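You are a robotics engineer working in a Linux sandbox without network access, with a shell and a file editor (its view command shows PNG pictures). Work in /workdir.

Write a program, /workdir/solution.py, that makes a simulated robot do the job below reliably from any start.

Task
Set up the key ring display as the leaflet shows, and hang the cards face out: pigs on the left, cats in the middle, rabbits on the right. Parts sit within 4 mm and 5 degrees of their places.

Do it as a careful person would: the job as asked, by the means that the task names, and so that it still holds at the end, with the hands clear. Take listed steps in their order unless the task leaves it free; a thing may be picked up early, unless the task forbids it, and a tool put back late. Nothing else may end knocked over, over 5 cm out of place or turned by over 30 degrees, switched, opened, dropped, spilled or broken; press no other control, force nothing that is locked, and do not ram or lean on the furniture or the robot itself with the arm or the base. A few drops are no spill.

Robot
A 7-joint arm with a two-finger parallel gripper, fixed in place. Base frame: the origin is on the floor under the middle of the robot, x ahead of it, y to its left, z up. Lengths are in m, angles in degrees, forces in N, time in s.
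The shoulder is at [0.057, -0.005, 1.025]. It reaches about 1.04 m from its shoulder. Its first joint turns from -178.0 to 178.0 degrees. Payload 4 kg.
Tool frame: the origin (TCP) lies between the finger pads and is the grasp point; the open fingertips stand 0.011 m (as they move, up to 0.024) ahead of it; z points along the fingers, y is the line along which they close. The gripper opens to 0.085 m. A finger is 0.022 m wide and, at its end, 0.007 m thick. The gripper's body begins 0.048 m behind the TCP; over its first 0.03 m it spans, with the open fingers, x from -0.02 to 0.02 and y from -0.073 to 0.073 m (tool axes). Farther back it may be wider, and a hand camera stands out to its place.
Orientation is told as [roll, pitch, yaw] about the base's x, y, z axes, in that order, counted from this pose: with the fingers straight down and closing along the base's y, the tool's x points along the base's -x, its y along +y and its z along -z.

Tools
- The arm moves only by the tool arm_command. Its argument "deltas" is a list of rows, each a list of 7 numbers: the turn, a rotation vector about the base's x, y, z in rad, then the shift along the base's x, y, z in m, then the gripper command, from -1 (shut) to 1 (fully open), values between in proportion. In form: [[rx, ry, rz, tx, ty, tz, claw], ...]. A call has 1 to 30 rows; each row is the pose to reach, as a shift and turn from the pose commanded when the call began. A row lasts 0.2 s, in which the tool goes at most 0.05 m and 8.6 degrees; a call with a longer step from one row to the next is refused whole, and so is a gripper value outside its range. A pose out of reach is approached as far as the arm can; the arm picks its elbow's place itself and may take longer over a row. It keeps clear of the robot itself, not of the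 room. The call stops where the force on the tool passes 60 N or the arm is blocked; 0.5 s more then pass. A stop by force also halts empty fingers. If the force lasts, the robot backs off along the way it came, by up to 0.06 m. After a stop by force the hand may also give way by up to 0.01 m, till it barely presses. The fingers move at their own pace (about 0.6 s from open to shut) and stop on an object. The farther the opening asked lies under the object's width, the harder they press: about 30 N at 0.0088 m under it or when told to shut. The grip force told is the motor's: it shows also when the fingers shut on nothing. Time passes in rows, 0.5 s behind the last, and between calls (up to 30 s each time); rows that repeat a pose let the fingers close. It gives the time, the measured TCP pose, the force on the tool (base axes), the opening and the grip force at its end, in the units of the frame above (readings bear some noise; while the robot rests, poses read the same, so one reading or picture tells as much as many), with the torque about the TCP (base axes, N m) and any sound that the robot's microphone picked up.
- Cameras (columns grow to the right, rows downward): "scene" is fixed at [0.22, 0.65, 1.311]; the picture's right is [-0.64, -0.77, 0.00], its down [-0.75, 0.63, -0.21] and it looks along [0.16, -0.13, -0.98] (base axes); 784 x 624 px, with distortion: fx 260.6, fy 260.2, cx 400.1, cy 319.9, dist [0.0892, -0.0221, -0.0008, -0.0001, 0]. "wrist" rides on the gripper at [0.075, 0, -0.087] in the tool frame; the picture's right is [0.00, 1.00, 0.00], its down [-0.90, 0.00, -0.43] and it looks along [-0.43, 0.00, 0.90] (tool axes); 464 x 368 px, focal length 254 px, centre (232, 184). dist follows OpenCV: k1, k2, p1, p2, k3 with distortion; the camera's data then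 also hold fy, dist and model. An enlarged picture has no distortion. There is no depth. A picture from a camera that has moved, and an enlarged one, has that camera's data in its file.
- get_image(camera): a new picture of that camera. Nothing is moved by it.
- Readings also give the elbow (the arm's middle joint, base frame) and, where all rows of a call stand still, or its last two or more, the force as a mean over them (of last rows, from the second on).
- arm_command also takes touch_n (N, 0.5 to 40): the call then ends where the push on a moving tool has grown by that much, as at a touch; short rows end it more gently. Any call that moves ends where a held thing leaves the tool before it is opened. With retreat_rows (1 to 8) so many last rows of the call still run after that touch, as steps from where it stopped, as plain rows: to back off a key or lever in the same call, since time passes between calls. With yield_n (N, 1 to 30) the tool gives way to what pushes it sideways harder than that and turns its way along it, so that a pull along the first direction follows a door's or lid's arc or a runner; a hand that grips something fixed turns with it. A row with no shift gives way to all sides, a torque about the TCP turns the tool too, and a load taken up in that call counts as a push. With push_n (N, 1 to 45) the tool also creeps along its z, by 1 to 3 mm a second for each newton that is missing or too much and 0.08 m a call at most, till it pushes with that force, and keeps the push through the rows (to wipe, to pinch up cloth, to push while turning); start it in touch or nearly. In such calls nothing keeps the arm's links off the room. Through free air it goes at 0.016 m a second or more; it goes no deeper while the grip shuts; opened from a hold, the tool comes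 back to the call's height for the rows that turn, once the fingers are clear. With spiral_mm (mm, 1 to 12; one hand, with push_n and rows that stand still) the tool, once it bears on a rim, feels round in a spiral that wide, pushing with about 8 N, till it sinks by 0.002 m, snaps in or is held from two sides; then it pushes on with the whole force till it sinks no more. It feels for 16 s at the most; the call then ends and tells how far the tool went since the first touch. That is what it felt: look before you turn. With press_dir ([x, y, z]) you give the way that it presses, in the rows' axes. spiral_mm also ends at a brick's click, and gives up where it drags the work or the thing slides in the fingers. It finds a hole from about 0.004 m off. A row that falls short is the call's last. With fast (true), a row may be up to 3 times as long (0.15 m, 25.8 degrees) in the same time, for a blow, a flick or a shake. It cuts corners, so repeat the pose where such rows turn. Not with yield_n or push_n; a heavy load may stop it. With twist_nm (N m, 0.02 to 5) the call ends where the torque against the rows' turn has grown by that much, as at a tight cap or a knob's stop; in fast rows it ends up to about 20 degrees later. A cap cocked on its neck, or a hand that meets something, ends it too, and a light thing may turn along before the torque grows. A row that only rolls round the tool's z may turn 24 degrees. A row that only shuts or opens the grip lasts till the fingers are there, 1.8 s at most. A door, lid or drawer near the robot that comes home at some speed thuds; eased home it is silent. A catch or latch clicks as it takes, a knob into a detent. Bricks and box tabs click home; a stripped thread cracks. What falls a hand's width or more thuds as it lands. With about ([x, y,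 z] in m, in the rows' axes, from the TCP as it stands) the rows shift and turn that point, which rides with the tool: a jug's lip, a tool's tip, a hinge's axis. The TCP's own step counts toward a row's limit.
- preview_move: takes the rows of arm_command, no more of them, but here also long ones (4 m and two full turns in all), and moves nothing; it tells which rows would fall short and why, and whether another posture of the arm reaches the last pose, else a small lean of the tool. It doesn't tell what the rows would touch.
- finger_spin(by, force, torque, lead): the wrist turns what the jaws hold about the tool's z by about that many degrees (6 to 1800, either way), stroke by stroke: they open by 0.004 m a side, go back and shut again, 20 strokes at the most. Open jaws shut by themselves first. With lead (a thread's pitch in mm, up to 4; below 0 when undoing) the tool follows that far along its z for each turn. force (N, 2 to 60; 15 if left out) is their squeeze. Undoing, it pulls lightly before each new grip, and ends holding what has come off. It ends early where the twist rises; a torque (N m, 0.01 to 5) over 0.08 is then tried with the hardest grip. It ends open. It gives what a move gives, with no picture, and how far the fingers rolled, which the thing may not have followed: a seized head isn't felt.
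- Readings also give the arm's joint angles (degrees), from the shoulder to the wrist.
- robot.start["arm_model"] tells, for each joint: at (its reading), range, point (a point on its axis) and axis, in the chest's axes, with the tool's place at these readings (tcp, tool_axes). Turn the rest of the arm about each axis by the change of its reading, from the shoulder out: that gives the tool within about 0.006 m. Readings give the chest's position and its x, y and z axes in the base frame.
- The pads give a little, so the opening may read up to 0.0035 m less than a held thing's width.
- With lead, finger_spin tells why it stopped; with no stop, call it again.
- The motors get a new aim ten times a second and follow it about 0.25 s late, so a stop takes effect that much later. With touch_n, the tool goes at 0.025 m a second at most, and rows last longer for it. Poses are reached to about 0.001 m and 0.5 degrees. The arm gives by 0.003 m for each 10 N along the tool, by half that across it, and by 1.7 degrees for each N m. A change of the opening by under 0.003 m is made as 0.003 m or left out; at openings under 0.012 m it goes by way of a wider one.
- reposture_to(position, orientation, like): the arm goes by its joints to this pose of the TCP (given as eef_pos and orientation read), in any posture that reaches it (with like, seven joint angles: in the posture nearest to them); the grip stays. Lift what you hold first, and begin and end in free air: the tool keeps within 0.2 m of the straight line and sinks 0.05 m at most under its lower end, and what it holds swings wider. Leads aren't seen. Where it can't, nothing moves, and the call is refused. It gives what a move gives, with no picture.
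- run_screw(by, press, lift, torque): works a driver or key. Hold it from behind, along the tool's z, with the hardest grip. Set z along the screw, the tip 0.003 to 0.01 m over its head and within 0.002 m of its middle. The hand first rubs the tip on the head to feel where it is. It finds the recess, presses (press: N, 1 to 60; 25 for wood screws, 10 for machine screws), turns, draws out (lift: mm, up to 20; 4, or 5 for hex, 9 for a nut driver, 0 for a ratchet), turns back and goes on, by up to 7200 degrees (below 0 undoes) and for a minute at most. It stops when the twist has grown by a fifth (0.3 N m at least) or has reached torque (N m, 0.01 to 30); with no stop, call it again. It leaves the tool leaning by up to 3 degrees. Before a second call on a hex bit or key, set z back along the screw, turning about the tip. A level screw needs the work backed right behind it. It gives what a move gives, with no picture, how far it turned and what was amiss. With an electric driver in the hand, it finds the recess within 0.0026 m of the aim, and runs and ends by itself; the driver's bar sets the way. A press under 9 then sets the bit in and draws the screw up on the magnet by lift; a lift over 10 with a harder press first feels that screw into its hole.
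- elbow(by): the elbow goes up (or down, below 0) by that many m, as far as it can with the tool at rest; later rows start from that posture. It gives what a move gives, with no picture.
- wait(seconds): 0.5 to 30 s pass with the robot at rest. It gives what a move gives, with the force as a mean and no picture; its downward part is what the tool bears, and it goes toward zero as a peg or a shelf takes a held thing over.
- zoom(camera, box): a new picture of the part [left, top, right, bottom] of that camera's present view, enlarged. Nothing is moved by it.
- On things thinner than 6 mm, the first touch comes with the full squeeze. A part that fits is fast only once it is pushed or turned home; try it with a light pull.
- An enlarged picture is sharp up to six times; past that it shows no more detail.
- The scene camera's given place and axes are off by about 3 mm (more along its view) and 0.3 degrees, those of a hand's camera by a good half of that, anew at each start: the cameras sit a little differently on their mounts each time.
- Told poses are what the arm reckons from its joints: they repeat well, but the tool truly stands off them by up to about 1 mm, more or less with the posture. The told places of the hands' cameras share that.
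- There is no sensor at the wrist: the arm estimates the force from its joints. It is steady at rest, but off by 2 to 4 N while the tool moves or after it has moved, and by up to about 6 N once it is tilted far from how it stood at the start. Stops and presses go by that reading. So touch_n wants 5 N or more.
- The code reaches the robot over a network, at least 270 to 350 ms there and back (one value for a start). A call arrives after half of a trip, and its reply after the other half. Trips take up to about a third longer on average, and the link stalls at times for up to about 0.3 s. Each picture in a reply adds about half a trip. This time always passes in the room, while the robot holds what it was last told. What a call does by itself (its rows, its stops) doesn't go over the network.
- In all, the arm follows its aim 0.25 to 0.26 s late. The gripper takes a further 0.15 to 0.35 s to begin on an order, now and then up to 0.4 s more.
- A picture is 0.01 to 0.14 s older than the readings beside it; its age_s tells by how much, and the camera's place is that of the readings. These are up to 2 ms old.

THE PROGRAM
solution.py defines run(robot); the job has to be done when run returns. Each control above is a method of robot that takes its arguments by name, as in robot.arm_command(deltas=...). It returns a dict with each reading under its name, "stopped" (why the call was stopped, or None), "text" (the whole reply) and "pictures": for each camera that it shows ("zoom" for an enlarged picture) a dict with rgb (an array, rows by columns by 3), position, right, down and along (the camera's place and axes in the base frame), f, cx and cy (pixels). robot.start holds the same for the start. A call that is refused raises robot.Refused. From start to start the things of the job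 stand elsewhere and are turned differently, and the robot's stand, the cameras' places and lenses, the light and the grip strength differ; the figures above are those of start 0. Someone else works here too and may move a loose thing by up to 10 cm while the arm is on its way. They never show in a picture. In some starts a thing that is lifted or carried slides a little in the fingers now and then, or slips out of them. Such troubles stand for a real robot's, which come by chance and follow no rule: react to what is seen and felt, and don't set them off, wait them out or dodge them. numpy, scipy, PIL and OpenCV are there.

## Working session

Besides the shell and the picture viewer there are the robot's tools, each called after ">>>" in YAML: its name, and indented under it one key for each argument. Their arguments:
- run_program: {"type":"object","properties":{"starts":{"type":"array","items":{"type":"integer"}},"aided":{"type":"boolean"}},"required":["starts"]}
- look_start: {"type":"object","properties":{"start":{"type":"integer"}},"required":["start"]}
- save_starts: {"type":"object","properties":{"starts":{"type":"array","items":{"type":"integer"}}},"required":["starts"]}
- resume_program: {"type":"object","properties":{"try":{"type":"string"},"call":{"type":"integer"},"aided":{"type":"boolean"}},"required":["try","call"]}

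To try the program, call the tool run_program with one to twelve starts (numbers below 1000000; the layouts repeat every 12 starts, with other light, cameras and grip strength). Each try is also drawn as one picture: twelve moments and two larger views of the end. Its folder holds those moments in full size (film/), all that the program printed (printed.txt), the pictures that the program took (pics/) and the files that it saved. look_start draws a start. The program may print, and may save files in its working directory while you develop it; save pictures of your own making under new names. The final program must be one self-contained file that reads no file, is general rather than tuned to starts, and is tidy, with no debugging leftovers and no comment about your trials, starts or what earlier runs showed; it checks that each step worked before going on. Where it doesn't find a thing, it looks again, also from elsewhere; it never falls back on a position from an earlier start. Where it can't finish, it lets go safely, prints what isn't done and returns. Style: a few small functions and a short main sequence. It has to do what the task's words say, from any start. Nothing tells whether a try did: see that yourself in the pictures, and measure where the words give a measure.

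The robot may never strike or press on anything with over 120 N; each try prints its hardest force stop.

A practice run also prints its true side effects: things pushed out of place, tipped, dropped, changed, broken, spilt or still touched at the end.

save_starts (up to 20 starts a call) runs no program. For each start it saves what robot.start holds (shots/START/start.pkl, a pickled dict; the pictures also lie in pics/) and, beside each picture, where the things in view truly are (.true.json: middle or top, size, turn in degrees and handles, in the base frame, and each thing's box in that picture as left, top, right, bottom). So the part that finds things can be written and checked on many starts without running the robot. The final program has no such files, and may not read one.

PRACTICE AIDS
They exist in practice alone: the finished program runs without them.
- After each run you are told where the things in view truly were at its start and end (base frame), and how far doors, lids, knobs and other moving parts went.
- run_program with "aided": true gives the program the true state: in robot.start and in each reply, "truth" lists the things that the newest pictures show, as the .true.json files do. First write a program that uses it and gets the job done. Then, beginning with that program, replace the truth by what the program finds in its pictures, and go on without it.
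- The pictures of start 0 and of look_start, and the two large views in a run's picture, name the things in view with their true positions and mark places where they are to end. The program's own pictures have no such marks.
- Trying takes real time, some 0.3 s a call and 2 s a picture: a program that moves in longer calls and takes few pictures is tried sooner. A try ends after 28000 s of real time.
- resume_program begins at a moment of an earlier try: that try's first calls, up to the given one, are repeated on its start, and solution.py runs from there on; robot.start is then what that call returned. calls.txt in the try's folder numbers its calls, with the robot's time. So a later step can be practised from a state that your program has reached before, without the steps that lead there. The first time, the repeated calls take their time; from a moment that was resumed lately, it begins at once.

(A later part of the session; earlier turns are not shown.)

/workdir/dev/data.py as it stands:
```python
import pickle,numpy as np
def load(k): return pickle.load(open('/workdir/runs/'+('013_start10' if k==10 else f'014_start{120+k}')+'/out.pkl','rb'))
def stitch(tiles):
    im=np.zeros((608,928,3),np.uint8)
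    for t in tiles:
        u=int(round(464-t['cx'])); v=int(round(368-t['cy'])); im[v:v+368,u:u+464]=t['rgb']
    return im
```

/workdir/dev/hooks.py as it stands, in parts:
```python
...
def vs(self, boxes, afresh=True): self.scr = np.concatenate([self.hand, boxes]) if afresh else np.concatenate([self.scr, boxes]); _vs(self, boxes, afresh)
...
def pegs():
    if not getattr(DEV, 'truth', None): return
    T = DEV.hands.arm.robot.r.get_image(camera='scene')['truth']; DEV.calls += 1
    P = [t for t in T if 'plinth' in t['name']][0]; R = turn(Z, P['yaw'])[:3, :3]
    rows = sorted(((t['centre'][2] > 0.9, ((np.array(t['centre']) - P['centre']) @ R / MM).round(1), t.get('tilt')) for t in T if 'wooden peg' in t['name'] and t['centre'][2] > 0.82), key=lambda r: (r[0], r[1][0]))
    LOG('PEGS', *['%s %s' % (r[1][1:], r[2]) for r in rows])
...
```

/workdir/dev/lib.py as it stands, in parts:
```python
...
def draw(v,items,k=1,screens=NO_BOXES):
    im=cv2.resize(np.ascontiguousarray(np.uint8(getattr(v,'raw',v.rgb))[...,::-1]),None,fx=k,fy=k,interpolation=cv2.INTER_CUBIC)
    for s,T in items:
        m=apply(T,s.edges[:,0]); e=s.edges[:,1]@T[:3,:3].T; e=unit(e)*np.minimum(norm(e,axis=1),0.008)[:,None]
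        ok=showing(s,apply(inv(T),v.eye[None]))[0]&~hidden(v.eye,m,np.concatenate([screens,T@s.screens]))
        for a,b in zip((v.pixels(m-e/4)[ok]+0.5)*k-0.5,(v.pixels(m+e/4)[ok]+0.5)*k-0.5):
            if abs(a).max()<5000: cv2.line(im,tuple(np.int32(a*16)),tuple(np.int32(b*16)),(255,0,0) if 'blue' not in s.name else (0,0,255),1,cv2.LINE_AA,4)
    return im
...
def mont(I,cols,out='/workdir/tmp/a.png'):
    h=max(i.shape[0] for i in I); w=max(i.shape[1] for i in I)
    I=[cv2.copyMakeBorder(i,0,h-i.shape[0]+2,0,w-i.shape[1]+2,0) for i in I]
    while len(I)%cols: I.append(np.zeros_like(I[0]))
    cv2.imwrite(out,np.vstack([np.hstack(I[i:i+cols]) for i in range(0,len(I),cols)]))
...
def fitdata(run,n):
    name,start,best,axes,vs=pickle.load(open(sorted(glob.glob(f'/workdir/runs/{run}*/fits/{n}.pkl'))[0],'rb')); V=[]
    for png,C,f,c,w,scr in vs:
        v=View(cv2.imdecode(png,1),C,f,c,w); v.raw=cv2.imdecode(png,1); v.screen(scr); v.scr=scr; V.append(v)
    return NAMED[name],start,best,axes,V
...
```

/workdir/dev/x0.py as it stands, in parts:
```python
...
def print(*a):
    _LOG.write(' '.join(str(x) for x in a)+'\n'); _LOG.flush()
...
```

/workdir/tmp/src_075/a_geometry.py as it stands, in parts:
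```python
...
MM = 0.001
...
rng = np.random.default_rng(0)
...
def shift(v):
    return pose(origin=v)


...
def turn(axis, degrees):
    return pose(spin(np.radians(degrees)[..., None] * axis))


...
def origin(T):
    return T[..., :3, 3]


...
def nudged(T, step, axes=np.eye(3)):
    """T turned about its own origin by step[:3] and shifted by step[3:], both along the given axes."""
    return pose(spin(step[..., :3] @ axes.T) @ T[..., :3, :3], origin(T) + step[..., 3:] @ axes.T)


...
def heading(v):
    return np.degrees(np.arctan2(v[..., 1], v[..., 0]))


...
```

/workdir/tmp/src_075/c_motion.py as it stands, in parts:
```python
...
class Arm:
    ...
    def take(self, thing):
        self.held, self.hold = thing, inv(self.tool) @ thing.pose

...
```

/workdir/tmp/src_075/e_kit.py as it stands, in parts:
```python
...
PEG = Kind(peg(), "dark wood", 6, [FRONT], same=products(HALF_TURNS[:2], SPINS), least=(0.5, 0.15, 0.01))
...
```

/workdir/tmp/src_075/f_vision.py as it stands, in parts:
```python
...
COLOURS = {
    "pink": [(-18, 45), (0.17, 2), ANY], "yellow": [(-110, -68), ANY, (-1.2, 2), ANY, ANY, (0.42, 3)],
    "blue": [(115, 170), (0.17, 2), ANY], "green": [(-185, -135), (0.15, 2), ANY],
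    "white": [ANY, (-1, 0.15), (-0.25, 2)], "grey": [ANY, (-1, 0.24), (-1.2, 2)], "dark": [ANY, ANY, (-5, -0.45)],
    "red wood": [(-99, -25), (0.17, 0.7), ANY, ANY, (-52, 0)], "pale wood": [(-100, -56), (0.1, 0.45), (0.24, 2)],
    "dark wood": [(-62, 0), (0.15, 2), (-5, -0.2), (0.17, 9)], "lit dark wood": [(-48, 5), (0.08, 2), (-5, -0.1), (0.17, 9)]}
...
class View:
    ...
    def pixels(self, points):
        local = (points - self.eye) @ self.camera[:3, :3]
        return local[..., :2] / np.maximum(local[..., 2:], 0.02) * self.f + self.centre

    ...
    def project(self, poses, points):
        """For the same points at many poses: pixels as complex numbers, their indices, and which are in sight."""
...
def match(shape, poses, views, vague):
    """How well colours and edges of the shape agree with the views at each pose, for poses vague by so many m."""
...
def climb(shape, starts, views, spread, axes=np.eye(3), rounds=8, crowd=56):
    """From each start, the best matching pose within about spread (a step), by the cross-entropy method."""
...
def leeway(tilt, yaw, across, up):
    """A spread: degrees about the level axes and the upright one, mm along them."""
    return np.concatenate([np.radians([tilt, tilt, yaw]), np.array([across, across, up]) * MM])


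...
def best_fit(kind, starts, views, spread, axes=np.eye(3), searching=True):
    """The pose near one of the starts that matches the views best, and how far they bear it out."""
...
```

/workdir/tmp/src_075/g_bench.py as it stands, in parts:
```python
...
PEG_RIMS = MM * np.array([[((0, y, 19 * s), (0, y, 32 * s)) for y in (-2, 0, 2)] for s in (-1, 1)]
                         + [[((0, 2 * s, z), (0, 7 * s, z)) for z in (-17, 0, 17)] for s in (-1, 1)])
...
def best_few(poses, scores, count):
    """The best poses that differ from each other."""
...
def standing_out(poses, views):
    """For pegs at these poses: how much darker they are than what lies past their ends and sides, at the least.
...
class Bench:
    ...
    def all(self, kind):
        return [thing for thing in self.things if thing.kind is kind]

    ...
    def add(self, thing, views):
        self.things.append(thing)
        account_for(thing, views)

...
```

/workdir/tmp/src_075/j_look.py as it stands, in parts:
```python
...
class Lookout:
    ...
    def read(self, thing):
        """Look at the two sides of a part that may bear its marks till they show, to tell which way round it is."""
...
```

View /workdir/tmp/a.png

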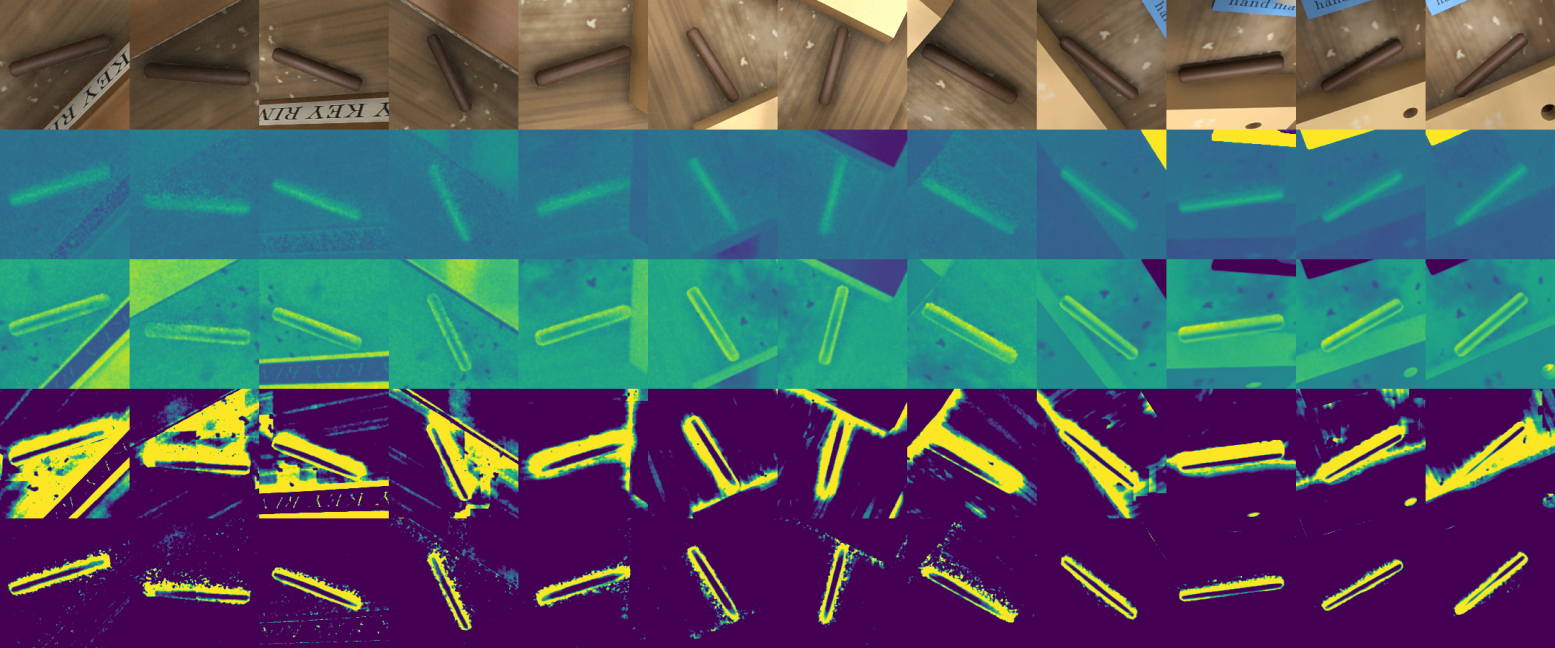

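```bash
cd /workdir && export OMP_NUM_THREADS=1 OPENBLAS_NUM_THREADS=1 && ls runs | wc -l; ls -d runs/*/fits | wc -l; du -sh runs; sed -n 1,200p dev/hooks.py | head -150; sed -n 95,143p src/e_kit.py
```

```text
146
104
17G	runs

# ======== dev hooks
import re, os, pickle, time, traceback, sys
np.set_printoptions(linewidth=250, suppress=True, precision=2)
NAMED = {q.shape.name: q for q in KINDS}
class DEV: calls = 0; t0 = time.time(); depth = 0; nfit = 0; hands = None; log = None; troubles = 0; t = 0
CH = np.random.default_rng(int(re.sub(r'\D', '', os.path.basename(os.getcwd())) or 0)); PLAN = {k: CH.integers(n) for k, n in dict(post=4, anel=3, ader=2, nial=2, peg=5, card=6).items()}
if CFG.get('chaos') == 2:
    PLAN = {k: CH.integers(dict(post=4, anel=2, ader=2, nial=2, peg=6, card=11)[k]) for k in CH.choice(list(PLAN), 2, False, [0.12, 0.12, 0.08, 0.13, 0.25, 0.3])}
class Halt(BaseException): pass
def LOG(*a): print('%d %.0fs ' % (DEV.calls, time.time() - DEV.t0) + re.sub(r'\.(?=[ \]])', '', re.sub(r'(?<=[ \[]) +| +(?=\])', '', ' '.join(map(str, a)))).replace('-0 ', '0 ').replace('-0]', '0]'), file=DEV.log, flush=True)
def bf(T):
    L = inv(DEV.hands.bench.frame) @ T if DEV.hands else T
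    return '%s x%s z%s' % ((origin(L) / MM).round().astype(int), L[:3, 0].round(1), L[:3, 2].round(1))
def overlay(v, s, T):
    im = np.ascontiguousarray(np.uint8(np.clip(v.rgb, 0, 255))[..., ::-1])
    m = apply(T, s.edges[:, 0]); e = s.edges[:, 1] @ T[:3, :3].T; e = unit(e) * np.minimum(norm(e, axis=1), 0.006)[:, None]
    ok = showing(s, apply(inv(T), v.eye[None]))[0] & v.sees(s, T, s.edges[:, 0])
    for a, b in zip(v.pixels(m - e / 4)[ok], v.pixels(m + e / 4)[ok]):
        if abs(a).max() < 5000: cv2.line(im, tuple(np.int32(a * 16)), tuple(np.int32(b * 16)), (255, 0, 0) if 'blue' not in s.name else (0, 0, 255), 1, cv2.LINE_AA, 4)
    return im
WORDS = {'pink card': 'pig', 'yellow card': 'cat', 'blue card': 'rabbit', 'peg': 'wooden peg', 'panel': 'peg panel', 'post': 'post', 'plinth': 'plinth', 'header': 'header', 'finial': 'finial'}
def err(kind, T, axes):
    c = [np.array(t['centre']) for t in getattr(DEV, 'truth', None) or [] if WORDS.get(kind.shape.name, '?') in t['name'] and 'centre' in t]
    mid = origin(T @ (at(z=-3.4) if kind is FINIAL else at(y=-6.3) if kind in CARDS else EYE))
    return 'ERR %s' % ((min((mid - q for q in c), key=norm) @ DEV.hands.bench.frame[:3, :3]) / MM).round(1) if c else ''
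def FITLOG(kind, start, best, views, shares, ok, axes):
    if kind is None: return LOG(start)
    if views and views[0].size[0] > 500: return
    if kind.shape.name in ('panel', 'header') and len(kind.shape.boxes) == 1:
        o = NAMED[kind.shape.name]; h = kind.shape.boxes[0] @ inv(o.shape.boxes[0]); start, best, kind = start @ h, best @ h, o
    DEV.nfit += 1; d = (step_between(start, best).reshape(2, 3) @ axes)
    LOG('fit#%d' % DEV.nfit, kind.shape.name, shares[:2], np.degrees(d[0]).round(1), (d[1] / MM).round(1), err(kind, best, axes))
    if views and views[0].size[0] < 500:
        cv2.imwrite('fits/%d.jpg' % DEV.nfit, np.hstack([overlay(v, kind.shape, best) for v in views]))
        pickle.dump((kind.shape.name, start, best, axes, [(cv2.imencode('.png', v.raw)[1], v.camera, v.f, v.centre, v.white, v.scr) for v in views]), open('fits/%d.pkl' % DEV.nfit, 'wb'))
_vi, _vs = View.__init__, View.screen
def vi(self, rgb, camera, f, centre, white, hand=NO_BOXES): self.scr = NO_BOXES; self.hand = hand; _vi(self, rgb, camera, f, centre, white, hand); self.raw, self.white = np.uint8(rgb), white
def vs(self, boxes, afresh=True): self.scr = np.concatenate([self.hand, boxes]) if afresh else np.concatenate([self.scr, boxes]); _vs(self, boxes, afresh)
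View.__init__, View.screen = vi, vs
class Proxy:
    def __init__(self, robot): self.r, self.start, self.Refused = robot, robot.start, robot.Refused
    def __getattr__(self, name):
        def call(**k):
            arm = DEV.hands and DEV.hands.arm
            if CFG.get('chaos') and arm and arm.held and getattr(DEV, 'fuse', None) is not None and name in ('reposture_to', 'arm_command'):
                DEV.fuse -= 1 if name == 'reposture_to' else 0.3
                if DEV.fuse < 0 or DEV.place:
                    DEV.fuse = None
                    if name == 'reposture_to':
                        with suppress(Trouble): arm.reposture(arm.joints + CH.uniform(0.15, 0.9) * (np.array(k['like']) - arm.joints))
                    if arm.held:
                        LOG('CHAOS drop', brief(arm.held)); asked = arm.asked; arm.fingers(min(arm.width + 0.012, OPEN)); arm.fingers(asked)
                    raise Slipped('chaos')
            DEV.calls += 1
            try: r = getattr(self.r, name)(**k)
            except self.Refused as e: DEV.calls -= 1; LOG('REFUSED', name, str(e)[:150]); raise
            if r.get('stopped') or ('touch_n' in k and norm(r['force'])>4.5) or 'thud' in r['text']:
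                LOG(name, len(k.get('deltas', [])), 'F', np.round(r['force'], 1), 'w%.1f' % (r['width'] / MM), 'STOP ' + str(r['stopped'])[8:44] if r.get('stopped') else '', 'THUD' * ('thud' in r['text']))
            if name not in ('zoom', 'get_image'):
                print(DEV.calls, name[:3], len(k.get('deltas', [])), 'dt%.1f' % (r['t'] - DEV.t), (np.array(k['deltas'][-1][3:6]) / MM).round(1) if 'deltas' in k else '', (np.array(r['eef_pos']) / MM).round(1), np.round(r['orientation'], 1), 'q', np.round(r['joint angles']).astype(int), 'F', np.round(r['force'], 1), 'w%.1f' % (r['width'] / MM), r['stopped'] or '', file=DEV.log2, flush=True)
                if CFG.get('film', 0) and DEV.calls >= CFG['film']: self.r.get_image(camera='wrist')
            DEV.t = r.get('t', DEV.t); DEV.truth = r.get('truth')
            if DEV.calls >= CFG.get('until', 1e9): raise Halt('until')
            if time.time() - DEV.t0 > CFG.get('limit', 3000): raise Halt('time')
            return r
        return call
def pegs():
    if not getattr(DEV, 'truth', None): return
    T = DEV.hands.arm.robot.r.get_image(camera='scene')['truth']; DEV.calls += 1
    P = [t for t in T if 'plinth' in t['name']][0]; R = turn(Z, P['yaw'])[:3, :3]
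    rows = sorted(((t['centre'][2] > 0.9, ((np.array(t['centre']) - P['centre']) @ R / MM).round(1), t.get('tilt')) for t in T if 'wooden peg' in t['name'] and t['centre'][2] > 0.82), key=lambda r: (r[0], r[1][0]))
    LOG('PEGS', *['%s %s' % (r[1][1:], r[2]) for r in rows])
def save(tag):
    h = DEV.hands; b = h.bench; ix = b.things.index
    st = dict(things=[(t.kind.shape.name, t.pose, t.doubtful) for t in b.things], placed={STEPS.index(s): ix(t) for s, t in b.placed.items() if t in b.things}, frame=b.frame,
              cam={k: v for k, v in vars(h.camera).items() if k != 'arm'}, held=ix(h.arm.held) if h.arm.held else None, hold=h.arm.hold, asked=h.arm.asked, width=h.width, tag=tag,
              joints=h.arm.joints, tool=h.arm.tool, armwidth=h.arm.width)
    pickle.dump(st, open('state/%d.pkl' % DEV.calls, 'wb'))
def restore(st, arm):
    e = Lookout.__new__(Lookout); e.arm, e.surveys = arm, 1; e.camera = HandCamera.__new__(HandCamera); vars(e.camera).update(st['cam'], arm=arm)
    e.bench = b = Bench(st['frame']); b.things = [Thing(NAMED[n], *P) for n, *P in st['things']]; b.placed = {STEPS[s]: b.things[t] for s, t in st['placed'].items()}
    arm.brink = b.frame @ at(y=-110); arm.gripped = arm.width; arm.asked, arm.hold, arm.held = st['asked'], st['hold'], None if st['held'] is None else b.things[st['held']]
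    return e
def brief(a):
    if isinstance(a, Thing): return a.kind.shape.name + bf(a.pose)
    if isinstance(a, Place): return ('step%d ' % STEPS.index(a.drawn or a) if (a.drawn or a) in STEPS else 'slot ' if a.mouths else 'rest ') + a.kind.shape.name + (bf(a.pose) if a not in STEPS else '')
    if isinstance(a, Grip): return 'grip%.0f@%s z%s x%s' % (a.width / MM, (origin(a.pose @ shift(Z * fingertip(a.width))) / MM).round().astype(int), a.pose[:3, 2].round(1), a.pose[:3, 0].round(1))
    if isinstance(a, np.ndarray) and a.shape == (3,): return str((a / MM).round(1))
    return ''
def traced(owner, name, saves=False, result=False):
    f = getattr(owner, name) if owner else globals()[name]
    def g(*a, **k):
        if name == 'carry_out' and STEPS.index(a[1]) > 8: pegs()
        if saves: save(name)
        if name == 'carry_out' and STEPS.index(a[1]) > CFG.get('last', 99): raise Halt('last step')
        if not result: LOG(name, *map(brief, a))
        DEV.depth += 1
        if name in ('insert', 'grasp'): DEV.place = a[1] if name == 'insert' else None
        try: r = f(*a, **k)
        finally: DEV.depth -= 1
        if name == 'grasp' and r and CFG.get('chaos') and a[2].width < 0.08:
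            key = a[1].kind.shape.name[-4:]; DEV.fuse = None
            if key in PLAN:
                PLAN[key] -= 1
                if PLAN[key] < 0: DEV.fuse = CH.uniform(0.1, 1.6); PLAN[key] = CH.integers(2, 9) if key in ('card', 'peg') and CFG['chaos'] == 1 else 99
        if result: LOG(name, a[2] / MM if name == 'insert' else '', '->', r, 'w%.1f g%.0f' % (DEV.hands.arm.width / MM, DEV.hands.arm.reply['gripper_force']) if name == 'grasp' else '')
        return r
    setattr(owner, name, g) if owner else globals().update({name: g})
for n in ('carry_out', 'put', 'pick'): traced(Handler, n, True)
_wd = Handler.withdraw
def wd(self, kind, *first):
    if self.arm.held and getattr(DEV, 'place', None): LOG('release left %.1f' % (self.short_of(DEV.place) / MM))
    _wd(self, kind, *first)
Handler.withdraw = wd
for n in ('park', 'free', 'reseat', 'set_down', 'shove', 'scoop', 'pat'): traced(Handler, n)
for n in ('grasp', 'insert'): traced(Handler, n, result=True)
for n in ('inspect', 'read', 'rummage', 'recall'): traced(Lookout, n)
_ex = Lookout.examine
def ex(self, thing):
    was = brief(thing); r = _ex(self, thing); LOG('examine', was, '->', brief(thing) if r else 'GONE', err(thing.kind, thing.pose, None)); return r
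Lookout.examine = ex
_tw = Lookout.twists
def tw(self, steps):
    r = _tw(self, steps); T = getattr(DEV, 'truth', None) or []; P = [t for t in T if 'plinth' in t['name']]
    LOG('TWISTS', {STEPS.index(s): round(float(v), 1) for s, v in r.items()}, [(t['name'][:8], round(t['centre'][2], 3), round(t['yaw'] - P[0]['yaw'], 1)) for t in T if P and any(w in t['name'] for w in ('pig', 'cat', 'rabbit'))]); return r
Lookout.twists = tw
traced(Handler, 'square_cards', True)
_fe = Handler.fetch
def fe(self, things, *a, **k):
    if CFG.get('chaos') and DEV.troubles and not getattr(DEV, 'shoved', 0) and not self.arm.held:
        for t in things:
            if t.kind is not POST and t.kind not in CARDS and not place_of(self.bench, t).mouths and not getattr(DEV, 'shoved', 0): DEV.shoved = 1; LOG('TEST shove', self.shove(t))
    return _fe(self, things, *a, **k)
Handler.fetch = fe
traced(None, 'set_plinth', True); traced(None, 'drag')
_lo, _hi, _li, _bo, _run = Lookout.look_over, Handler.__init__, Lookout.__init__, back_off, run
def lo(self):
    if CFG.pop('skip', 0): return
    len(self.bench.placed) > 8 and pegs(); LOG('look_over'); _lo(self); save('looked'); LOG('missing', [k.shape.name for k in self.bench.missing()], 'undone', [STEPS.index(s) for s in undone(self.bench)])
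def hi(self, *a):
    _hi(self, *a); DEV.hands = self
    if 'state' in CFG: self.width = CFG['st']['width']
def li(self, arm):
    if 'state' in CFG: CFG['st'] = pickle.load(open(CFG['state'], 'rb')); vars(self).update(vars(restore(CFG['st'], arm)))
    else: _li(self, arm)
def back_off(*a):
    LOG('TROUBLE', repr(sys.exc_info()[1]), [f.name for f in traceback.extract_tb(sys.exc_info()[2]) if f.name != 'g'][1:]); DEV.troubles += 1; save('trouble')
    n = len(DEV.hands.bench.placed); DEV.same = getattr(DEV, 'same', 0) + 1 if n == getattr(DEV, 'n', -1) else 1; DEV.n = n
    if DEV.troubles > CFG.get('troubles', 99) or DEV.same > CFG.get('same', 5): raise Halt('troubles')
def holder(name, size, places, opening, round=False):
    """A block of the kit, with its origin under its middle and slots or holes in its top."""
    shape = Shape(name, 11).block(box(*size[:2], (0, size[2])), "pale wood")
    for x, y in places:
        shape.mark(at(x, y, size[2]), *opening, round=round)
    return Kind(shape, "pale wood", 1, [EYE], least=(0.4, 0.05, 0.05))


def leaflet():
    sheet = Shape("leaflet", 20).block(box(420, (0, 3), (0, 297)), "white")
    return joined((sheet, turn(X, -30))).solid(box(420, (60, 150), (0, 90)), screen=False)


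FLAT = [turn(X, 90), turn(X, -90)]
PLINTH = Kind(plinth(), "red wood", 1, [EYE], HALF_TURNS[::3], least=(0.55, 0.3, 0.01))
POST = Kind(post(), "red wood", 2, [turn(Y, -90), EYE], products(HALF_TURNS[:2], SPINS[::6]), least=(0.55, 0.15, 0.01))
PANEL = Kind(panel(), "pale wood", 2, [EYE, turn(Y, 90), *FLAT], HALF_TURNS, least=(0.45, 0.1, 0.01))
HEADER = Kind(header(), "green", 1, [EYE, turn(Y, 90), *FLAT], HALF_TURNS, least=(0.35, 0.5, 0.01))
FINIAL = Kind(finial(), "white", 2, [EYE, turn(X, 84)], same=SPINS)
PEG = Kind(peg(), "dark wood", 6, [FRONT], same=products(HALF_TURNS[:2], SPINS), least=(0.5, 0.15, 0.01))
CARDS = [Kind(card(colour), colour, 2, FLAT * 2 + list(turn(X, np.array([30.0, 60, 120, -30, -60, -120]))), HALF_TURNS)
         for colour in ("pink", "yellow", "blue")]

RACK_SLOTS = [(0, y) for y in (-55, 0, 55)]
CARD_SLOTS = list(itertools.product((-80, 0, 80), (-35, 35)))
PEG_HOLES = list(itertools.product((-82.5, -27.5, 27.5, 82.5), (-27.5, 27.5)))
RACK = holder("rack", (230, 150, 20), RACK_SLOTS, (209, 18))
CARD_BLOCK = holder("card block", (230, 110, 18), CARD_SLOTS, (48, 3.4))
PEG_BLOCK = holder("peg block", (210, 100, 20), PEG_HOLES, (9, 9), round=True)
LEAFLET = Kind(leaflet(), "white", 1, [EYE], least=(0.4, 0.35, 0.01))

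# The side of a part whose marks tell which way round it is, and their outlines.
MARKS = {POST: (Z, post_top()), PANEL: (-Y, with_holes(Shape("panel", 10))), HEADER: (-Y, None)}
KINDS = [RACK, CARD_BLOCK, PEG_BLOCK, LEAFLET, PLINTH, HEADER, *CARDS, FINIAL, PANEL, POST, PEG]

# How the kit is packed on its board, and where in each holder the parts stand.
PACKING = {RACK: at(-295.6, 73.5), CARD_BLOCK: at(295, 75.7), PEG_BLOCK: at(290.3, -89)}
AHEAD = at(290, 490, 750) @ turn(Z, -45)    # about where the bench is, seen from the robot
WALLS = np.array([box((-900, -540), 2000, (0, 1500)), box(2000, (330, 700), (0, 1500)), box((680, 900), 2000, (0, 1500))])
BOARD, TABLE = box(880, 330, (-9, 0)), box(1400, (-230, 700), (-300, -9))
IN_RACK = products(at(*np.transpose(RACK_SLOTS), 6), HALF_TURNS[::3])
ON_END = products(at(*np.transpose(RACK_SLOTS), 6), at(x=55, z=103) @ turn(Y, 90), HALF_TURNS)
SLOTS = {PANEL: (RACK, np.concatenate([IN_RACK @ at(z=42), ON_END]), 14), HEADER: (RACK, IN_RACK @ at(z=26), 14),
         PEG: (PEG_BLOCK, at(*np.transpose(PEG_HOLES), 31), 14), FINIAL: (PEG_BLOCK, at(*np.transpose(PEG_HOLES), 31), 10),
         **{kind: (CARD_BLOCK, products(at(*np.transpose(CARD_SLOTS), 43), HALF_TURNS[::3]), 13) for kind in CARDS}}
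LAID_OUT = {**PACKING, POST: at(-290, np.array([-62, -127]), 15) @ turn(Y, -90),
            LEAFLET: products(at(x=np.arange(-400, 401, 20)), at(y=np.arange(190, 331, 14), z=-9), turn(Z, np.arange(-15.0, 16, 5)))}
```

```bash
cd /workdir && export OMP_NUM_THREADS=1 OPENBLAS_NUM_THREADS=1 && df -h . | tail -1 && cat > tmp/pg2.py <<'E'
exec(open('/workdir/dev/lib.py').read())
import re,os,hashlib
D=[]; seen=set()
for d in sorted(glob.glob('runs/*/fits')):
    run=d.split('/')[1]
    if not os.path.exists(f'runs/{run}/log.txt'): continue
    st=sorted(glob.glob(f'runs/{run}/state/*.pkl'),key=lambda f:int(os.path.basename(f)[:-4]))
    if not st: continue
    try: F=pickle.load(open(st[-1],'rb'))['frame']
    except Exception: continue
    for l in open(f'runs/{run}/log.txt'):
        m=re.match(r'(\d+) \d+s fit#(\d+) peg \[(.*?)\].*?(?:ERR \[(.*?)\])?$',l.strip())
        if not m: continue
        try: name,start,best,axes,vs=pickle.load(open(f'{d}/{m[2]}.pkl','rb'))
        except Exception: continue
        L=inv(F)@best
        if abs(L[2,2])>0.4 or L[2,3]>0.045 or name!='peg' or len(vs[0])!=6: continue
        key=hashlib.md5(b''.join(v[0].tobytes() for v in vs)).hexdigest()
        if key in seen: continue
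        seen.add(key)
        e=None if m[4] is None else np.array(m[4].split(),float)
        D.append(dict(run=run,n=int(m[2]),call=int(m[1]),F=F,err=e,nv=len(vs),L=L,sh=m[3]))
pickle.dump(D,open('tmp/pegs.pkl','wb'))
for r in D: print(r['run'],r['n'],r['nv'],(origin(r['L'])/MM).round(),r['sh'],r['err'])
print(len(D))
E
python tmp/pg2.py > tmp/pg2.txt; tail -1 tmp/pg2.txt; awk '{print $1}' tmp/pg2.txt | sort | uniq -c | awk '{printf "%s:%s ",$2,$1}'; grep -c None tmp/pg2.txt
```

```text
/dev/vda        252G   19G   63G  23% /
113
053_start2:2 058_start16:33 066_start25:6 066_start26:3 066_start34:1 068_start37:10 068_start40:1 073_start52:19 075_start57:6 075_start61:20 075_start64:12 113:1 0
```

```bash
cd /workdir && export OMP_NUM_THREADS=1 OPENBLAS_NUM_THREADS=1 && cat > tmp/pg3.py <<'E'
exec(open('/workdir/dev/lib.py').read())
D=pickle.load(open('tmp/pegs.pkl','rb')); I=[]
for i,r in enumerate(D):
    kind,start,best,axes,V=fitdata(r['run'],r['n']); v=V[0]
    c=v.pixels(origin(best)[None])[0].astype(int); im=draw(v,[(PEG.shape,best)])
    a=cv2.copyMakeBorder(np.ascontiguousarray(v.raw[...,::-1]),200,200,200,200,0); c=np.clip(c,0,[463,367])
    t=cv2.resize(a[c[1]+110:c[1]+290,c[0]+110:c[0]+290],(100,100),interpolation=cv2.INTER_AREA)
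    e=norm(r['err']); cv2.putText(t,'%d v%d %.0f'%(i,r['nv'],e),(1,10),0,0.38,(0,255,255) if e<14 else (0,0,255),1); I.append(t)
mont(I,15)
E
python tmp/pg3.py
```

```text
(no output)
```

View /workdir/tmp/a.png

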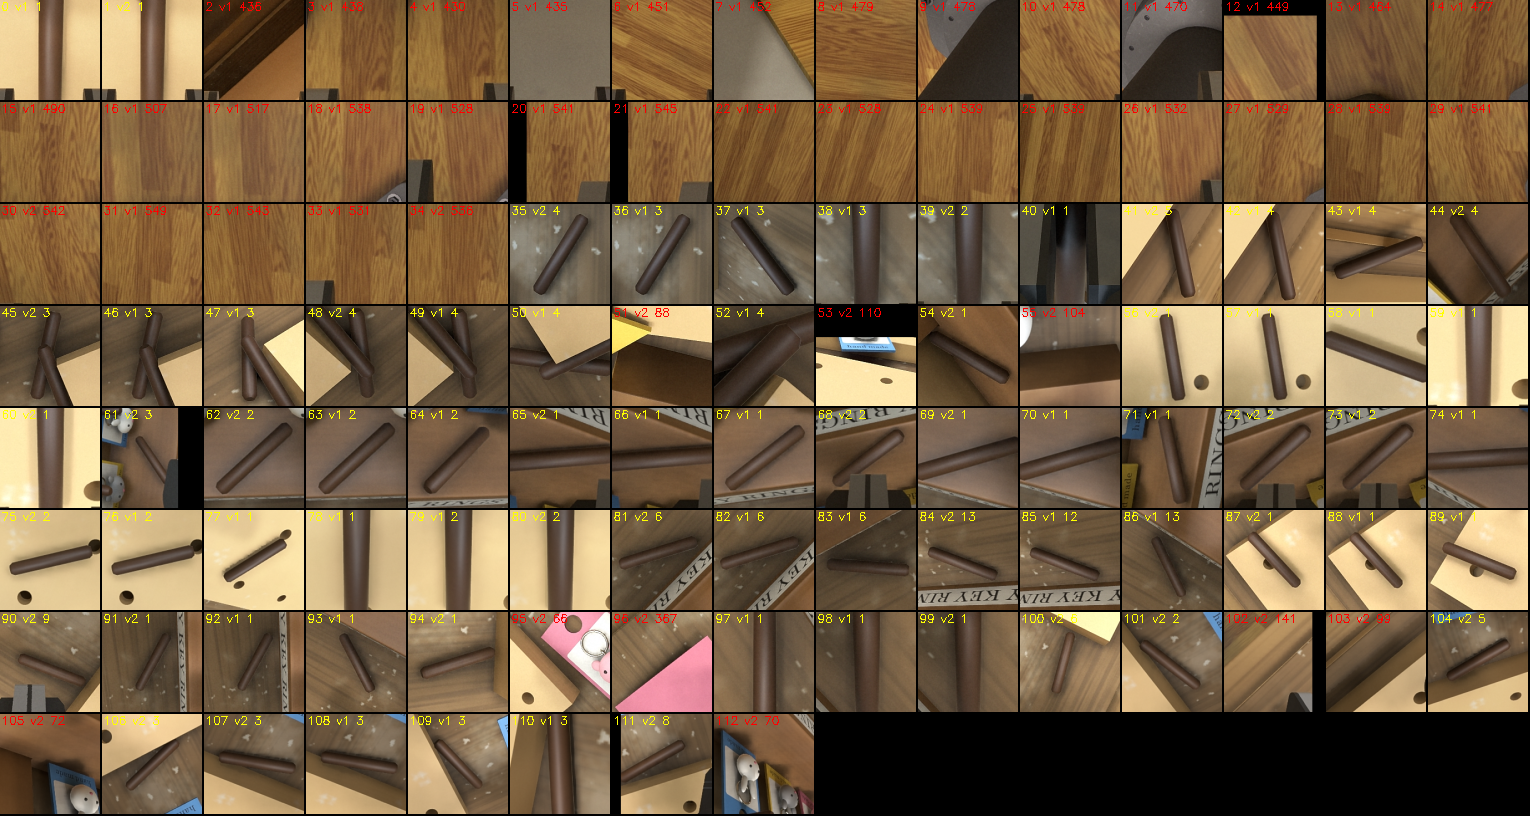

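```bash
cd /workdir && export OMP_NUM_THREADS=1 OPENBLAS_NUM_THREADS=1 && cat > tmp/pg4.py <<'E'
exec(open('/workdir/dev/lib.py').read())
D=pickle.load(open('tmp/pegs.pkl','rb'))
np.set_printoptions(precision=0)
for i in [0,35,37,38,41,43,44,54,56,59,61,62,65,67,68,71,72,74,75,78,81,83,84,86,87,90,91,93,94,97,100,101,104,106,107,110,111]:
    r=D[i]; kind,start,best,axes,V=fitdata(r['run'],r['n']); v=V[0]
    T=shift(-r['F'][:3,:3]@r['err']*MM)@best if norm(r['err'])>4.5 else best
    P=T@turn(Z,heading(origin(inv(T)@v.camera)))
    ys=np.array([-9,-7,-5,-3,-1.5,0,1.5,3,5,7,9]); pts=np.array([[(0,y,z) for z in np.arange(-18,19,2)] for y in ys])*MM
    _,idx,seen=v.project(P[None],pts.reshape(-1,3)); idx=idx.reshape(len(ys),-1)
    f=lambda k,s=1: np.int32(np.round(np.median(v.features[k].take(idx),1)*s))
    print(i,'hue',f(0),'sat',f(1,100),'light',f(2,10))
E
python tmp/pg4.py
```

```text
0 hue [-67 -66 -64 -44 -31 -27 -38 -44 -62 -63 -64] sat [27 27 28 46 26 21 35 43 32 28 27] light [ 4  4  3 -5 -3 -2 -5 -7  1  3  3]
35 hue [-54 -55 -52 -41 -33 -19 -23 -37 -56 -56 -56] sat [26 25 21 42 31 14 15 34 23 25 23] light [ -2  -3  -6 -10  -7  -3  -3  -7  -2  -1   0]
37 hue [-54 -55 -54 -54 -49 -41 -28 -16 -37 -56 -56] sat [31 27 24 25 46 38 23 12 26 25 25] light [ -1  -2  -4 -12 -16 -12  -7  -3  -6   0   0]
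38 hue [-55 -55 -53 -40 -32 -27 -28 -39 -54 -55 -56] sat [28 27 25 38 27 20 23 35 23 24 24] light [-1 -2 -4 -7 -5 -4 -5 -8 -3 -2 -1]
41 hue [-57 -55 -54 -29 -18 -17 -33 -44 -49 -50 -51] sat [37 37 35 26 16 13 29 44 27 29 30] light [  0  -1  -1  -4  -3  -4  -9 -12  -7  -6  -3]
43 hue [-56 -55 -53 -54 -54 -46 -36 -24 -16 -51 -53] sat [38 32 30 29 55 50 32 18 14 31 33] light [ -2  -2  -4 -10 -15 -13 -10  -5  -3  -2  -1]
44 hue [-47 -48 -49 -44 -42 -39 -42 -44 -45 -45 -45] sat [41 41 46 42 36 35 39 43 37 35 35] light [-3 -4 -6 -7 -7 -7 -7 -9 -9 -4 -3]
54 hue [-58 -52 -52 -28 -20 -28 -40 -48 -53 -51 -50] sat [50 50 48 22 17 22 39 61 51 48 49] light [ -9 -10  -8  -8  -6  -8 -12 -16  -9  -4  -3]
56 hue [-62 -63 -64 -44 -29 -23 -28 -42 -62 -62 -63] sat [30 31 32 40 25 17 21 38 31 30 30] light [ 4  3  2 -7 -4 -3 -3 -6  3  5  5]
59 hue [-71 -66 -63 -41 -27 -25 -31 -44 -63 -64 -70] sat [30 31 32 37 22 22 27 40 35 32 30] light [ 6  6  5 -4 -3 -2 -3 -5  4  6  6]
61 hue [-45 -43 -40 -41 -33 -31 -38 -42 -40 -42 -43] sat [35 32 28 39 26 24 32 42 28 30 32] light [-3 -4 -5 -8 -5 -3 -5 -7 -4 -3 -2]
62 hue [-39 -36 -35 -42 -35 -31 -38 -44 -33 -37 -38] sat [26 23 19 43 28 21 31 45 20 22 25] light [ -2  -2  -3 -10  -6  -3  -5  -8  -3  -2  -1]
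65 hue [-47 -48 -47 -48 -45 -35 -28 -37 -50 -51 -51] sat [44 43 40 60 47 29 20 32 47 49 49] light [ -4  -4  -9 -13  -8  -5  -3  -6  -3  -3  -3]
67 hue [-40 -40 -39 -45 -39 -31 -32 -40 -42 -43 -44] sat [31 29 27 47 34 22 25 40 29 33 35] light [-1 -2 -4 -7 -4 -3 -4 -8 -3 -2 -1]
68 hue [-50 -49 -50 -47 -43 -35 -32 -37 -49 -51 -51] sat [46 46 47 50 43 26 24 34 43 45 46] light [ -5  -6  -7 -10  -7  -4  -4  -6  -4  -3  -3]
71 hue [-52 -51 -51 -39 -31 -34 -43 -46 -48 -49 -49] sat [50 49 47 35 24 26 42 51 45 45 45] light [ -2  -3  -3  -6  -3  -4  -7 -11  -9  -4  -3]
72 hue [-47 -48 -48 -47 -42 -33 -30 -38 -50 -50 -52] sat [44 44 42 54 42 27 24 34 45 46 49] light [ -3  -4  -8 -10  -7  -4  -3  -6  -3  -3  -3]
74 hue [-40 -39 -39 -46 -39 -29 -32 -41 -41 -43 -44] sat [29 28 25 50 36 21 25 41 28 33 35] light [-2 -3 -5 -8 -6 -3 -5 -9 -4 -3 -2]
75 hue [-62 -63 -64 -46 -32 -23 -23 -40 -63 -62 -62] sat [31 32 33 40 25 16 18 34 31 31 30] light [ 4  3  1 -8 -5 -4 -4 -7  2  3  4]
78 hue [-61 -60 -61 -41 -27 -20 -32 -43 -61 -62 -63] sat [29 30 31 35 23 13 27 37 32 30 30] light [ 4  3  3 -7 -5 -3 -6 -6  3  4  4]
81 hue [-55 -55 -53 -47 -40 -32 -31 -41 -52 -55 -55] sat [33 31 28 44 36 23 20 33 26 27 29] light [ -6  -7  -8 -12 -10  -6  -6  -9  -9  -8  -8]
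83 hue [-55 -55 -54 -45 -35 -34 -37 -42 -52 -54 -53] sat [33 31 30 34 29 23 30 36 27 25 26] light [ -6  -6  -7  -9  -8  -8 -11 -14 -13 -11 -10]
84 hue [-53 -52 -50 -31 -23 -32 -40 -46 -52 -54 -55] sat [30 28 27 26 16 28 40 45 28 32 34] light [ -3  -4  -4  -5  -3  -7 -10 -14  -8  -5  -5]
86 hue [-55 -53 -51 -42 -37 -30 -37 -45 -54 -55 -55] sat [26 25 26 34 26 20 30 38 29 32 33] light [ -9 -10 -11 -11  -9  -6  -8 -10  -7  -6  -5]
87 hue [-63 -63 -63 -45 -33 -23 -25 -40 -62 -62 -62] sat [30 33 35 41 27 17 20 37 30 30 30] light [ 4  2  0 -8 -6 -3 -3 -6  2  3  4]
90 hue [-54 -53 -52 -42 -36 -32 -32 -41 -51 -52 -53] sat [29 30 29 41 29 22 23 38 26 28 30] light [ -4  -6  -9 -11  -7  -4  -4  -6  -6  -5  -4]
91 hue [-55 -55 -54 -47 -38 -28 -33 -40 -50 -53 -53] sat [32 30 28 43 33 19 23 32 25 26 27] light [ -6  -7  -9 -12  -9  -6  -7 -10  -8  -7  -7]
93 hue [-53 -53 -53 -41 -29 -26 -36 -43 -50 -49 -49] sat [33 32 30 38 22 19 30 39 24 24 25] light [ -3  -4  -4  -8  -5  -5  -9 -13  -9  -7  -6]
94 hue [-54 -54 -52 -46 -38 -32 -30 -39 -48 -51 -53] sat [29 30 30 39 34 25 23 28 26 28 30] light [-3 -5 -7 -9 -7 -4 -4 -5 -5 -5 -3]
97 hue [-53 -53 -52 -42 -31 -25 -34 -41 -49 -49 -51] sat [33 32 29 43 27 17 30 37 24 25 26] light [ -3  -3  -4  -8  -5  -3  -7 -10  -7  -5  -5]
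100 hue [-53 -54 -50 -40 -32 -29 -35 -44 -49 -49 -51] sat [29 29 29 38 26 22 29 41 24 26 29] light [-3 -4 -5 -7 -3 -2 -3 -6 -5 -4 -2]
101 hue [-53 -53 -42 -30 -37 -44 -49 -55 -55 -55 -56] sat [25 22 38 19 29 41 37 22 24 25 25] light [ -5  -6  -7  -2  -4  -7 -10  -6  -2  -2  -1]
104 hue [-56 -55 -52 -46 -42 -36 -36 -42 -57 -60 -60] sat [25 27 28 37 40 30 29 27 39 45 45] light [ -2  -4 -10  -9  -7  -5  -4  -5  -5  -4  -3]
106 hue [-56 -55 -55 -44 -36 -26 -35 -44 -52 -54 -54] sat [25 25 24 37 27 18 30 42 20 22 26] light [ -1  -2  -3  -6  -4  -3  -8 -12  -7  -6  -5]
107 hue [-56 -55 -50 -44 -37 -32 -40 -51 -60 -61 -61] sat [25 24 38 40 30 22 33 26 40 43 44] light [ -3  -6 -11  -9  -6  -4  -6  -8  -6  -5  -3]
110 hue [-56 -56 -55 -48 -44 -33 -30 -42 -51 -58 -60] sat [27 28 24 47 42 26 22 41 27 37 45] light [  0  -1  -6 -10  -6  -3  -2  -5  -4  -3  -2]
111 hue [-55 -55 -52 -45 -36 -30 -36 -46 -51 -52 -56] sat [24 24 26 42 29 21 33 36 22 22 27] light [-1 -2 -3 -6 -3 -3 -7 -8 -7 -8 -8]
```

```bash
cd /workdir && export OMP_NUM_THREADS=1 OPENBLAS_NUM_THREADS=1 && cat > tmp/pg5.py <<'E'
exec(open('/workdir/dev/lib.py').read())
D=pickle.load(open('tmp/pegs.pkl','rb'))
COLOURS["reddish"]=[(-48,5),(0.08,2),(-5,-0.05)]
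s=copy.copy(PEG.shape); s.colours=np.array(["reddish"]*len(s.colours)); LY=replace(PEG,shape=s,colour="reddish")
def so2(poses, views, k):
    total, count = np.zeros((2, len(poses), len(PEG_RIMS)))
    for view in views:
        _, index, seen = view.project(poses @ turn(Z, heading(origin(inv(poses) @ view.camera))), PEG_RIMS.reshape(-1, 3))
        light, seen = (view.features[2].take(index)-k*np.clip(view.features[0].take(index),-60,-20)).reshape(-1, 4, 3, 2), seen.reshape(-1, 4, 3, 2).all(3)
        total += (np.minimum(light[..., 1] - light[..., 0], 0.5) * seen).sum(2)
        count += seen.sum(2)
    return (total / (count + 0.5)).min(1)
for i,r in enumerate(D):
    if 2<=i<=34 or r['nv']<2: continue
    kind,start,best,axes,V=fitdata(r['run'],r['n']); real=norm(r['err'])<14
    P=origin(best)-r['F'][:3,:3]@r['err']*MM*real; out=[]
    for K in (PEG,LY):
        T=shift(P-origin(best))@best
        st=nudged(T,rng.normal(size=(6,6))*leeway(3,5,3,3))
        poses,sc=climb(K.shape,st,V,leeway(6,10,6,5)); poses=best_few(poses,sc,3)
        b,sh=best_fit(K,poses,V,leeway(6,3,3,2))
        cr=np.mean([best_fit(K,b,[v],leeway(1,1,1,1),searching=False)[1][0] for v in V])
        e=(origin(b)-P)/MM; ax=b[:3,2]; 
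        out.append('lat %4.1f up %4.1f e%.2f c%.2f cr%.2f so %5.2f %5.2f'%(abs(e@np.cross(ax,Z)),e[2],sh[0],sh[1],cr,standing_out(b[None],V)[0],so2(b[None],V,0.02)[0]))
    print(i,'REAL' if real else 'phan',' | '.join(out),flush=True)
E
python tmp/pg5.py
```

```text
1 REAL lat  1.1 up -1.0 e0.72 c0.98 cr0.75 so  0.00  0.00 | lat  1.1 up -1.0 e0.84 c0.84 cr0.85 so  0.46  0.46
35 REAL lat  1.6 up -5.2 e0.70 c0.90 cr0.69 so  0.36  0.46 | lat  0.0 up -0.5 e0.84 c0.94 cr0.87 so  0.30  0.46
39 REAL lat  0.1 up -1.6 e0.70 c0.96 cr0.71 so  0.00  0.00 | lat  0.1 up  0.0 e0.89 c0.88 cr0.90 so  0.06  0.45
41 REAL lat  2.2 up -4.0 e0.53 c0.97 cr0.55 so  0.00  0.00 | lat  0.0 up -0.1 e0.78 c0.85 cr0.80 so  0.32  0.33
44 REAL lat  3.3 up -3.2 e0.51 c0.98 cr0.50 so  0.16  0.35 | lat  1.1 up  0.5 e0.77 c0.93 cr0.78 so  0.06  0.37
45 REAL lat  2.4 up  0.8 e0.55 c0.93 cr0.55 so -0.09  0.23 | lat  0.4 up -1.6 e0.74 c0.98 cr0.75 so  0.04  0.22
48 REAL lat  2.9 up  0.4 e0.63 c0.79 cr0.64 so  0.18  0.33 | lat  0.0 up -1.2 e0.72 c0.94 cr0.72 so  0.11  0.27
51 phan lat  1.1 up  0.7 e0.53 c0.98 cr0.51 so  0.00  0.00 | lat  6.8 up -7.8 e0.48 c0.72 cr0.41 so  0.00  0.00
53 phan lat  3.6 up  1.6 e0.59 c0.93 cr0.52 so  0.00  0.00 | lat  0.9 up  0.4 e0.54 c0.73 cr0.41 so  0.00  0.00
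54 REAL lat  2.1 up  0.5 e0.64 c0.83 cr0.71 so  0.00  0.00 | lat  1.6 up  0.7 e0.64 c0.92 cr0.68 so -0.04  0.29
55 phan lat  1.9 up  2.4 e0.41 c0.99 cr0.43 so  0.10  0.13 | lat 11.4 up 14.0 e0.39 c0.57 cr0.38 so -0.64 -0.48
56 REAL lat  0.8 up -0.0 e0.86 c0.96 cr0.86 so  0.46  0.46 | lat  0.8 up  0.0 e0.86 c0.86 cr0.86 so  0.46  0.46
60 REAL lat  1.0 up  0.5 e0.88 c0.74 cr0.89 so  0.46  0.46 | lat  1.0 up  0.5 e0.88 c0.88 cr0.89 so  0.46  0.46
61 REAL lat  3.0 up  1.7 e0.80 c0.87 cr0.83 so -0.05  0.21 | lat  3.1 up  1.9 e0.80 c1.00 cr0.83 so -0.03  0.22
62 REAL lat  1.8 up  0.7 e0.85 c0.90 cr0.85 so  0.09  0.25 | lat  1.7 up  0.2 e0.76 c1.00 cr0.82 so  0.07  0.22
65 REAL lat  0.8 up -0.1 e0.83 c0.87 cr0.84 so  0.20  0.30 | lat  0.8 up -0.1 e0.83 c0.96 cr0.84 so  0.20  0.30
68 REAL lat  2.7 up -0.4 e0.68 c0.79 cr0.71 so  0.05  0.39 | lat  1.6 up  0.1 e0.80 c0.86 cr0.81 so  0.05  0.31
69 REAL lat  0.4 up -0.3 e0.81 c0.88 cr0.82 so  0.23  0.34 | lat  0.5 up -0.3 e0.81 c0.98 cr0.83 so  0.23  0.35
72 REAL lat  0.5 up -1.6 e0.78 c0.88 cr0.82 so  0.22  0.29 | lat  0.5 up -1.6 e0.78 c0.99 cr0.82 so  0.22  0.29
75 REAL lat  1.2 up  0.2 e0.85 c0.81 cr0.86 so  0.38  0.46 | lat  1.2 up  0.2 e0.86 c0.76 cr0.86 so  0.38  0.46
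80 REAL lat  0.7 up -1.5 e0.76 c0.87 cr0.77 so  0.00  0.00 | lat  0.7 up -0.3 e0.89 c0.83 cr0.89 so  0.17  0.46
81 REAL lat  4.7 up -0.5 e0.47 c0.97 cr0.47 so  0.13  0.16 | lat  0.4 up -0.0 e0.75 c0.94 cr0.76 so  0.03  0.26
84 REAL lat  5.2 up -11.2 e0.55 c0.92 cr0.55 so  0.26  0.29 | lat  0.3 up  0.3 e0.80 c0.96 cr0.80 so  0.05  0.39
87 REAL lat  0.1 up -0.4 e0.85 c0.93 cr0.85 so  0.20  0.41 | lat  0.1 up -0.4 e0.85 c0.85 cr0.86 so  0.20  0.41
90 REAL lat  2.7 up -8.8 e0.58 c0.97 cr0.63 so  0.03  0.08 | lat  0.6 up  2.2 e0.67 c0.93 cr0.68 so  0.00  0.00
91 REAL lat  0.5 up  0.2 e0.80 c0.79 cr0.81 so  0.17  0.37 | lat  0.5 up  0.2 e0.80 c0.96 cr0.80 so  0.17  0.37
94 REAL lat  0.5 up  1.0 e0.68 c0.67 cr0.71 so  0.00  0.00 | lat  0.1 up -0.7 e0.80 c0.96 cr0.83 so  0.00  0.00
95 phan lat  0.1 up  0.1 e0.51 c0.89 cr0.54 so  0.16  0.23 | lat  8.4 up -13.5 e0.41 c1.00 cr0.25 so  0.00  0.00
96 phan lat  0.1 up -1.7 e0.43 c0.88 cr0.42 so  0.15  0.14 | lat  6.8 up -12.8 e0.66 c0.59 cr0.79 so  0.00  0.00
99 REAL lat  0.8 up -1.4 e0.82 c0.79 cr0.84 so  0.16  0.36 | lat  0.8 up -2.3 e0.82 c0.95 cr0.84 so  0.16  0.35
100 REAL lat  5.4 up  0.2 e0.53 c0.92 cr0.54 so  0.00  0.00 | lat  0.2 up -0.1 e0.82 c0.97 cr0.83 so  0.00  0.00
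101 REAL lat  1.3 up -1.6 e0.65 c0.84 cr0.66 so  0.00  0.33 | lat  0.5 up -1.7 e0.64 c0.81 cr0.73 so -0.14  0.30
102 phan lat  0.0 up -0.0 e0.51 c0.59 cr0.56 so  0.00  0.00 | lat  8.4 up -9.9 e0.42 c0.00 cr0.44 so  0.00  0.00
103 phan lat  0.0 up -0.2 e0.37 c1.00 cr0.37 so  0.00  0.00 | lat  7.8 up  2.2 e0.72 c0.00 cr0.74 so  0.00  0.00
104 REAL lat  0.0 up -3.1 e0.73 c0.84 cr0.73 so -0.05  0.31 | lat  0.4 up -0.2 e0.78 c0.84 cr0.79 so -0.06  0.32
105 phan lat  0.8 up  0.5 e0.40 c0.82 cr0.43 so -0.00  0.00 | lat  0.5 up  0.0 e0.39 c0.26 cr0.45 so  0.00  0.00
106 REAL lat  0.0 up -2.7 e0.75 c0.87 cr0.77 so  0.04  0.32 | lat  0.0 up -2.1 e0.67 c0.85 cr0.79 so -0.01  0.30
107 REAL lat  0.8 up -3.7 e0.63 c0.84 cr0.65 so -0.18  0.15 | lat  0.6 up -2.8 e0.65 c0.81 cr0.67 so -0.17  0.18
111 REAL lat  0.8 up  0.9 e0.75 c0.74 cr0.73 so  0.00  0.00 | lat  0.6 up  0.5 e0.77 c0.89 cr0.78 so  0.00  0.00
112 phan lat  1.0 up -0.7 e0.38 c0.82 cr0.41 so  0.00  0.00 | lat  3.2 up  0.2 e0.64 c0.00 cr0.65 so  0.00  0.00
```

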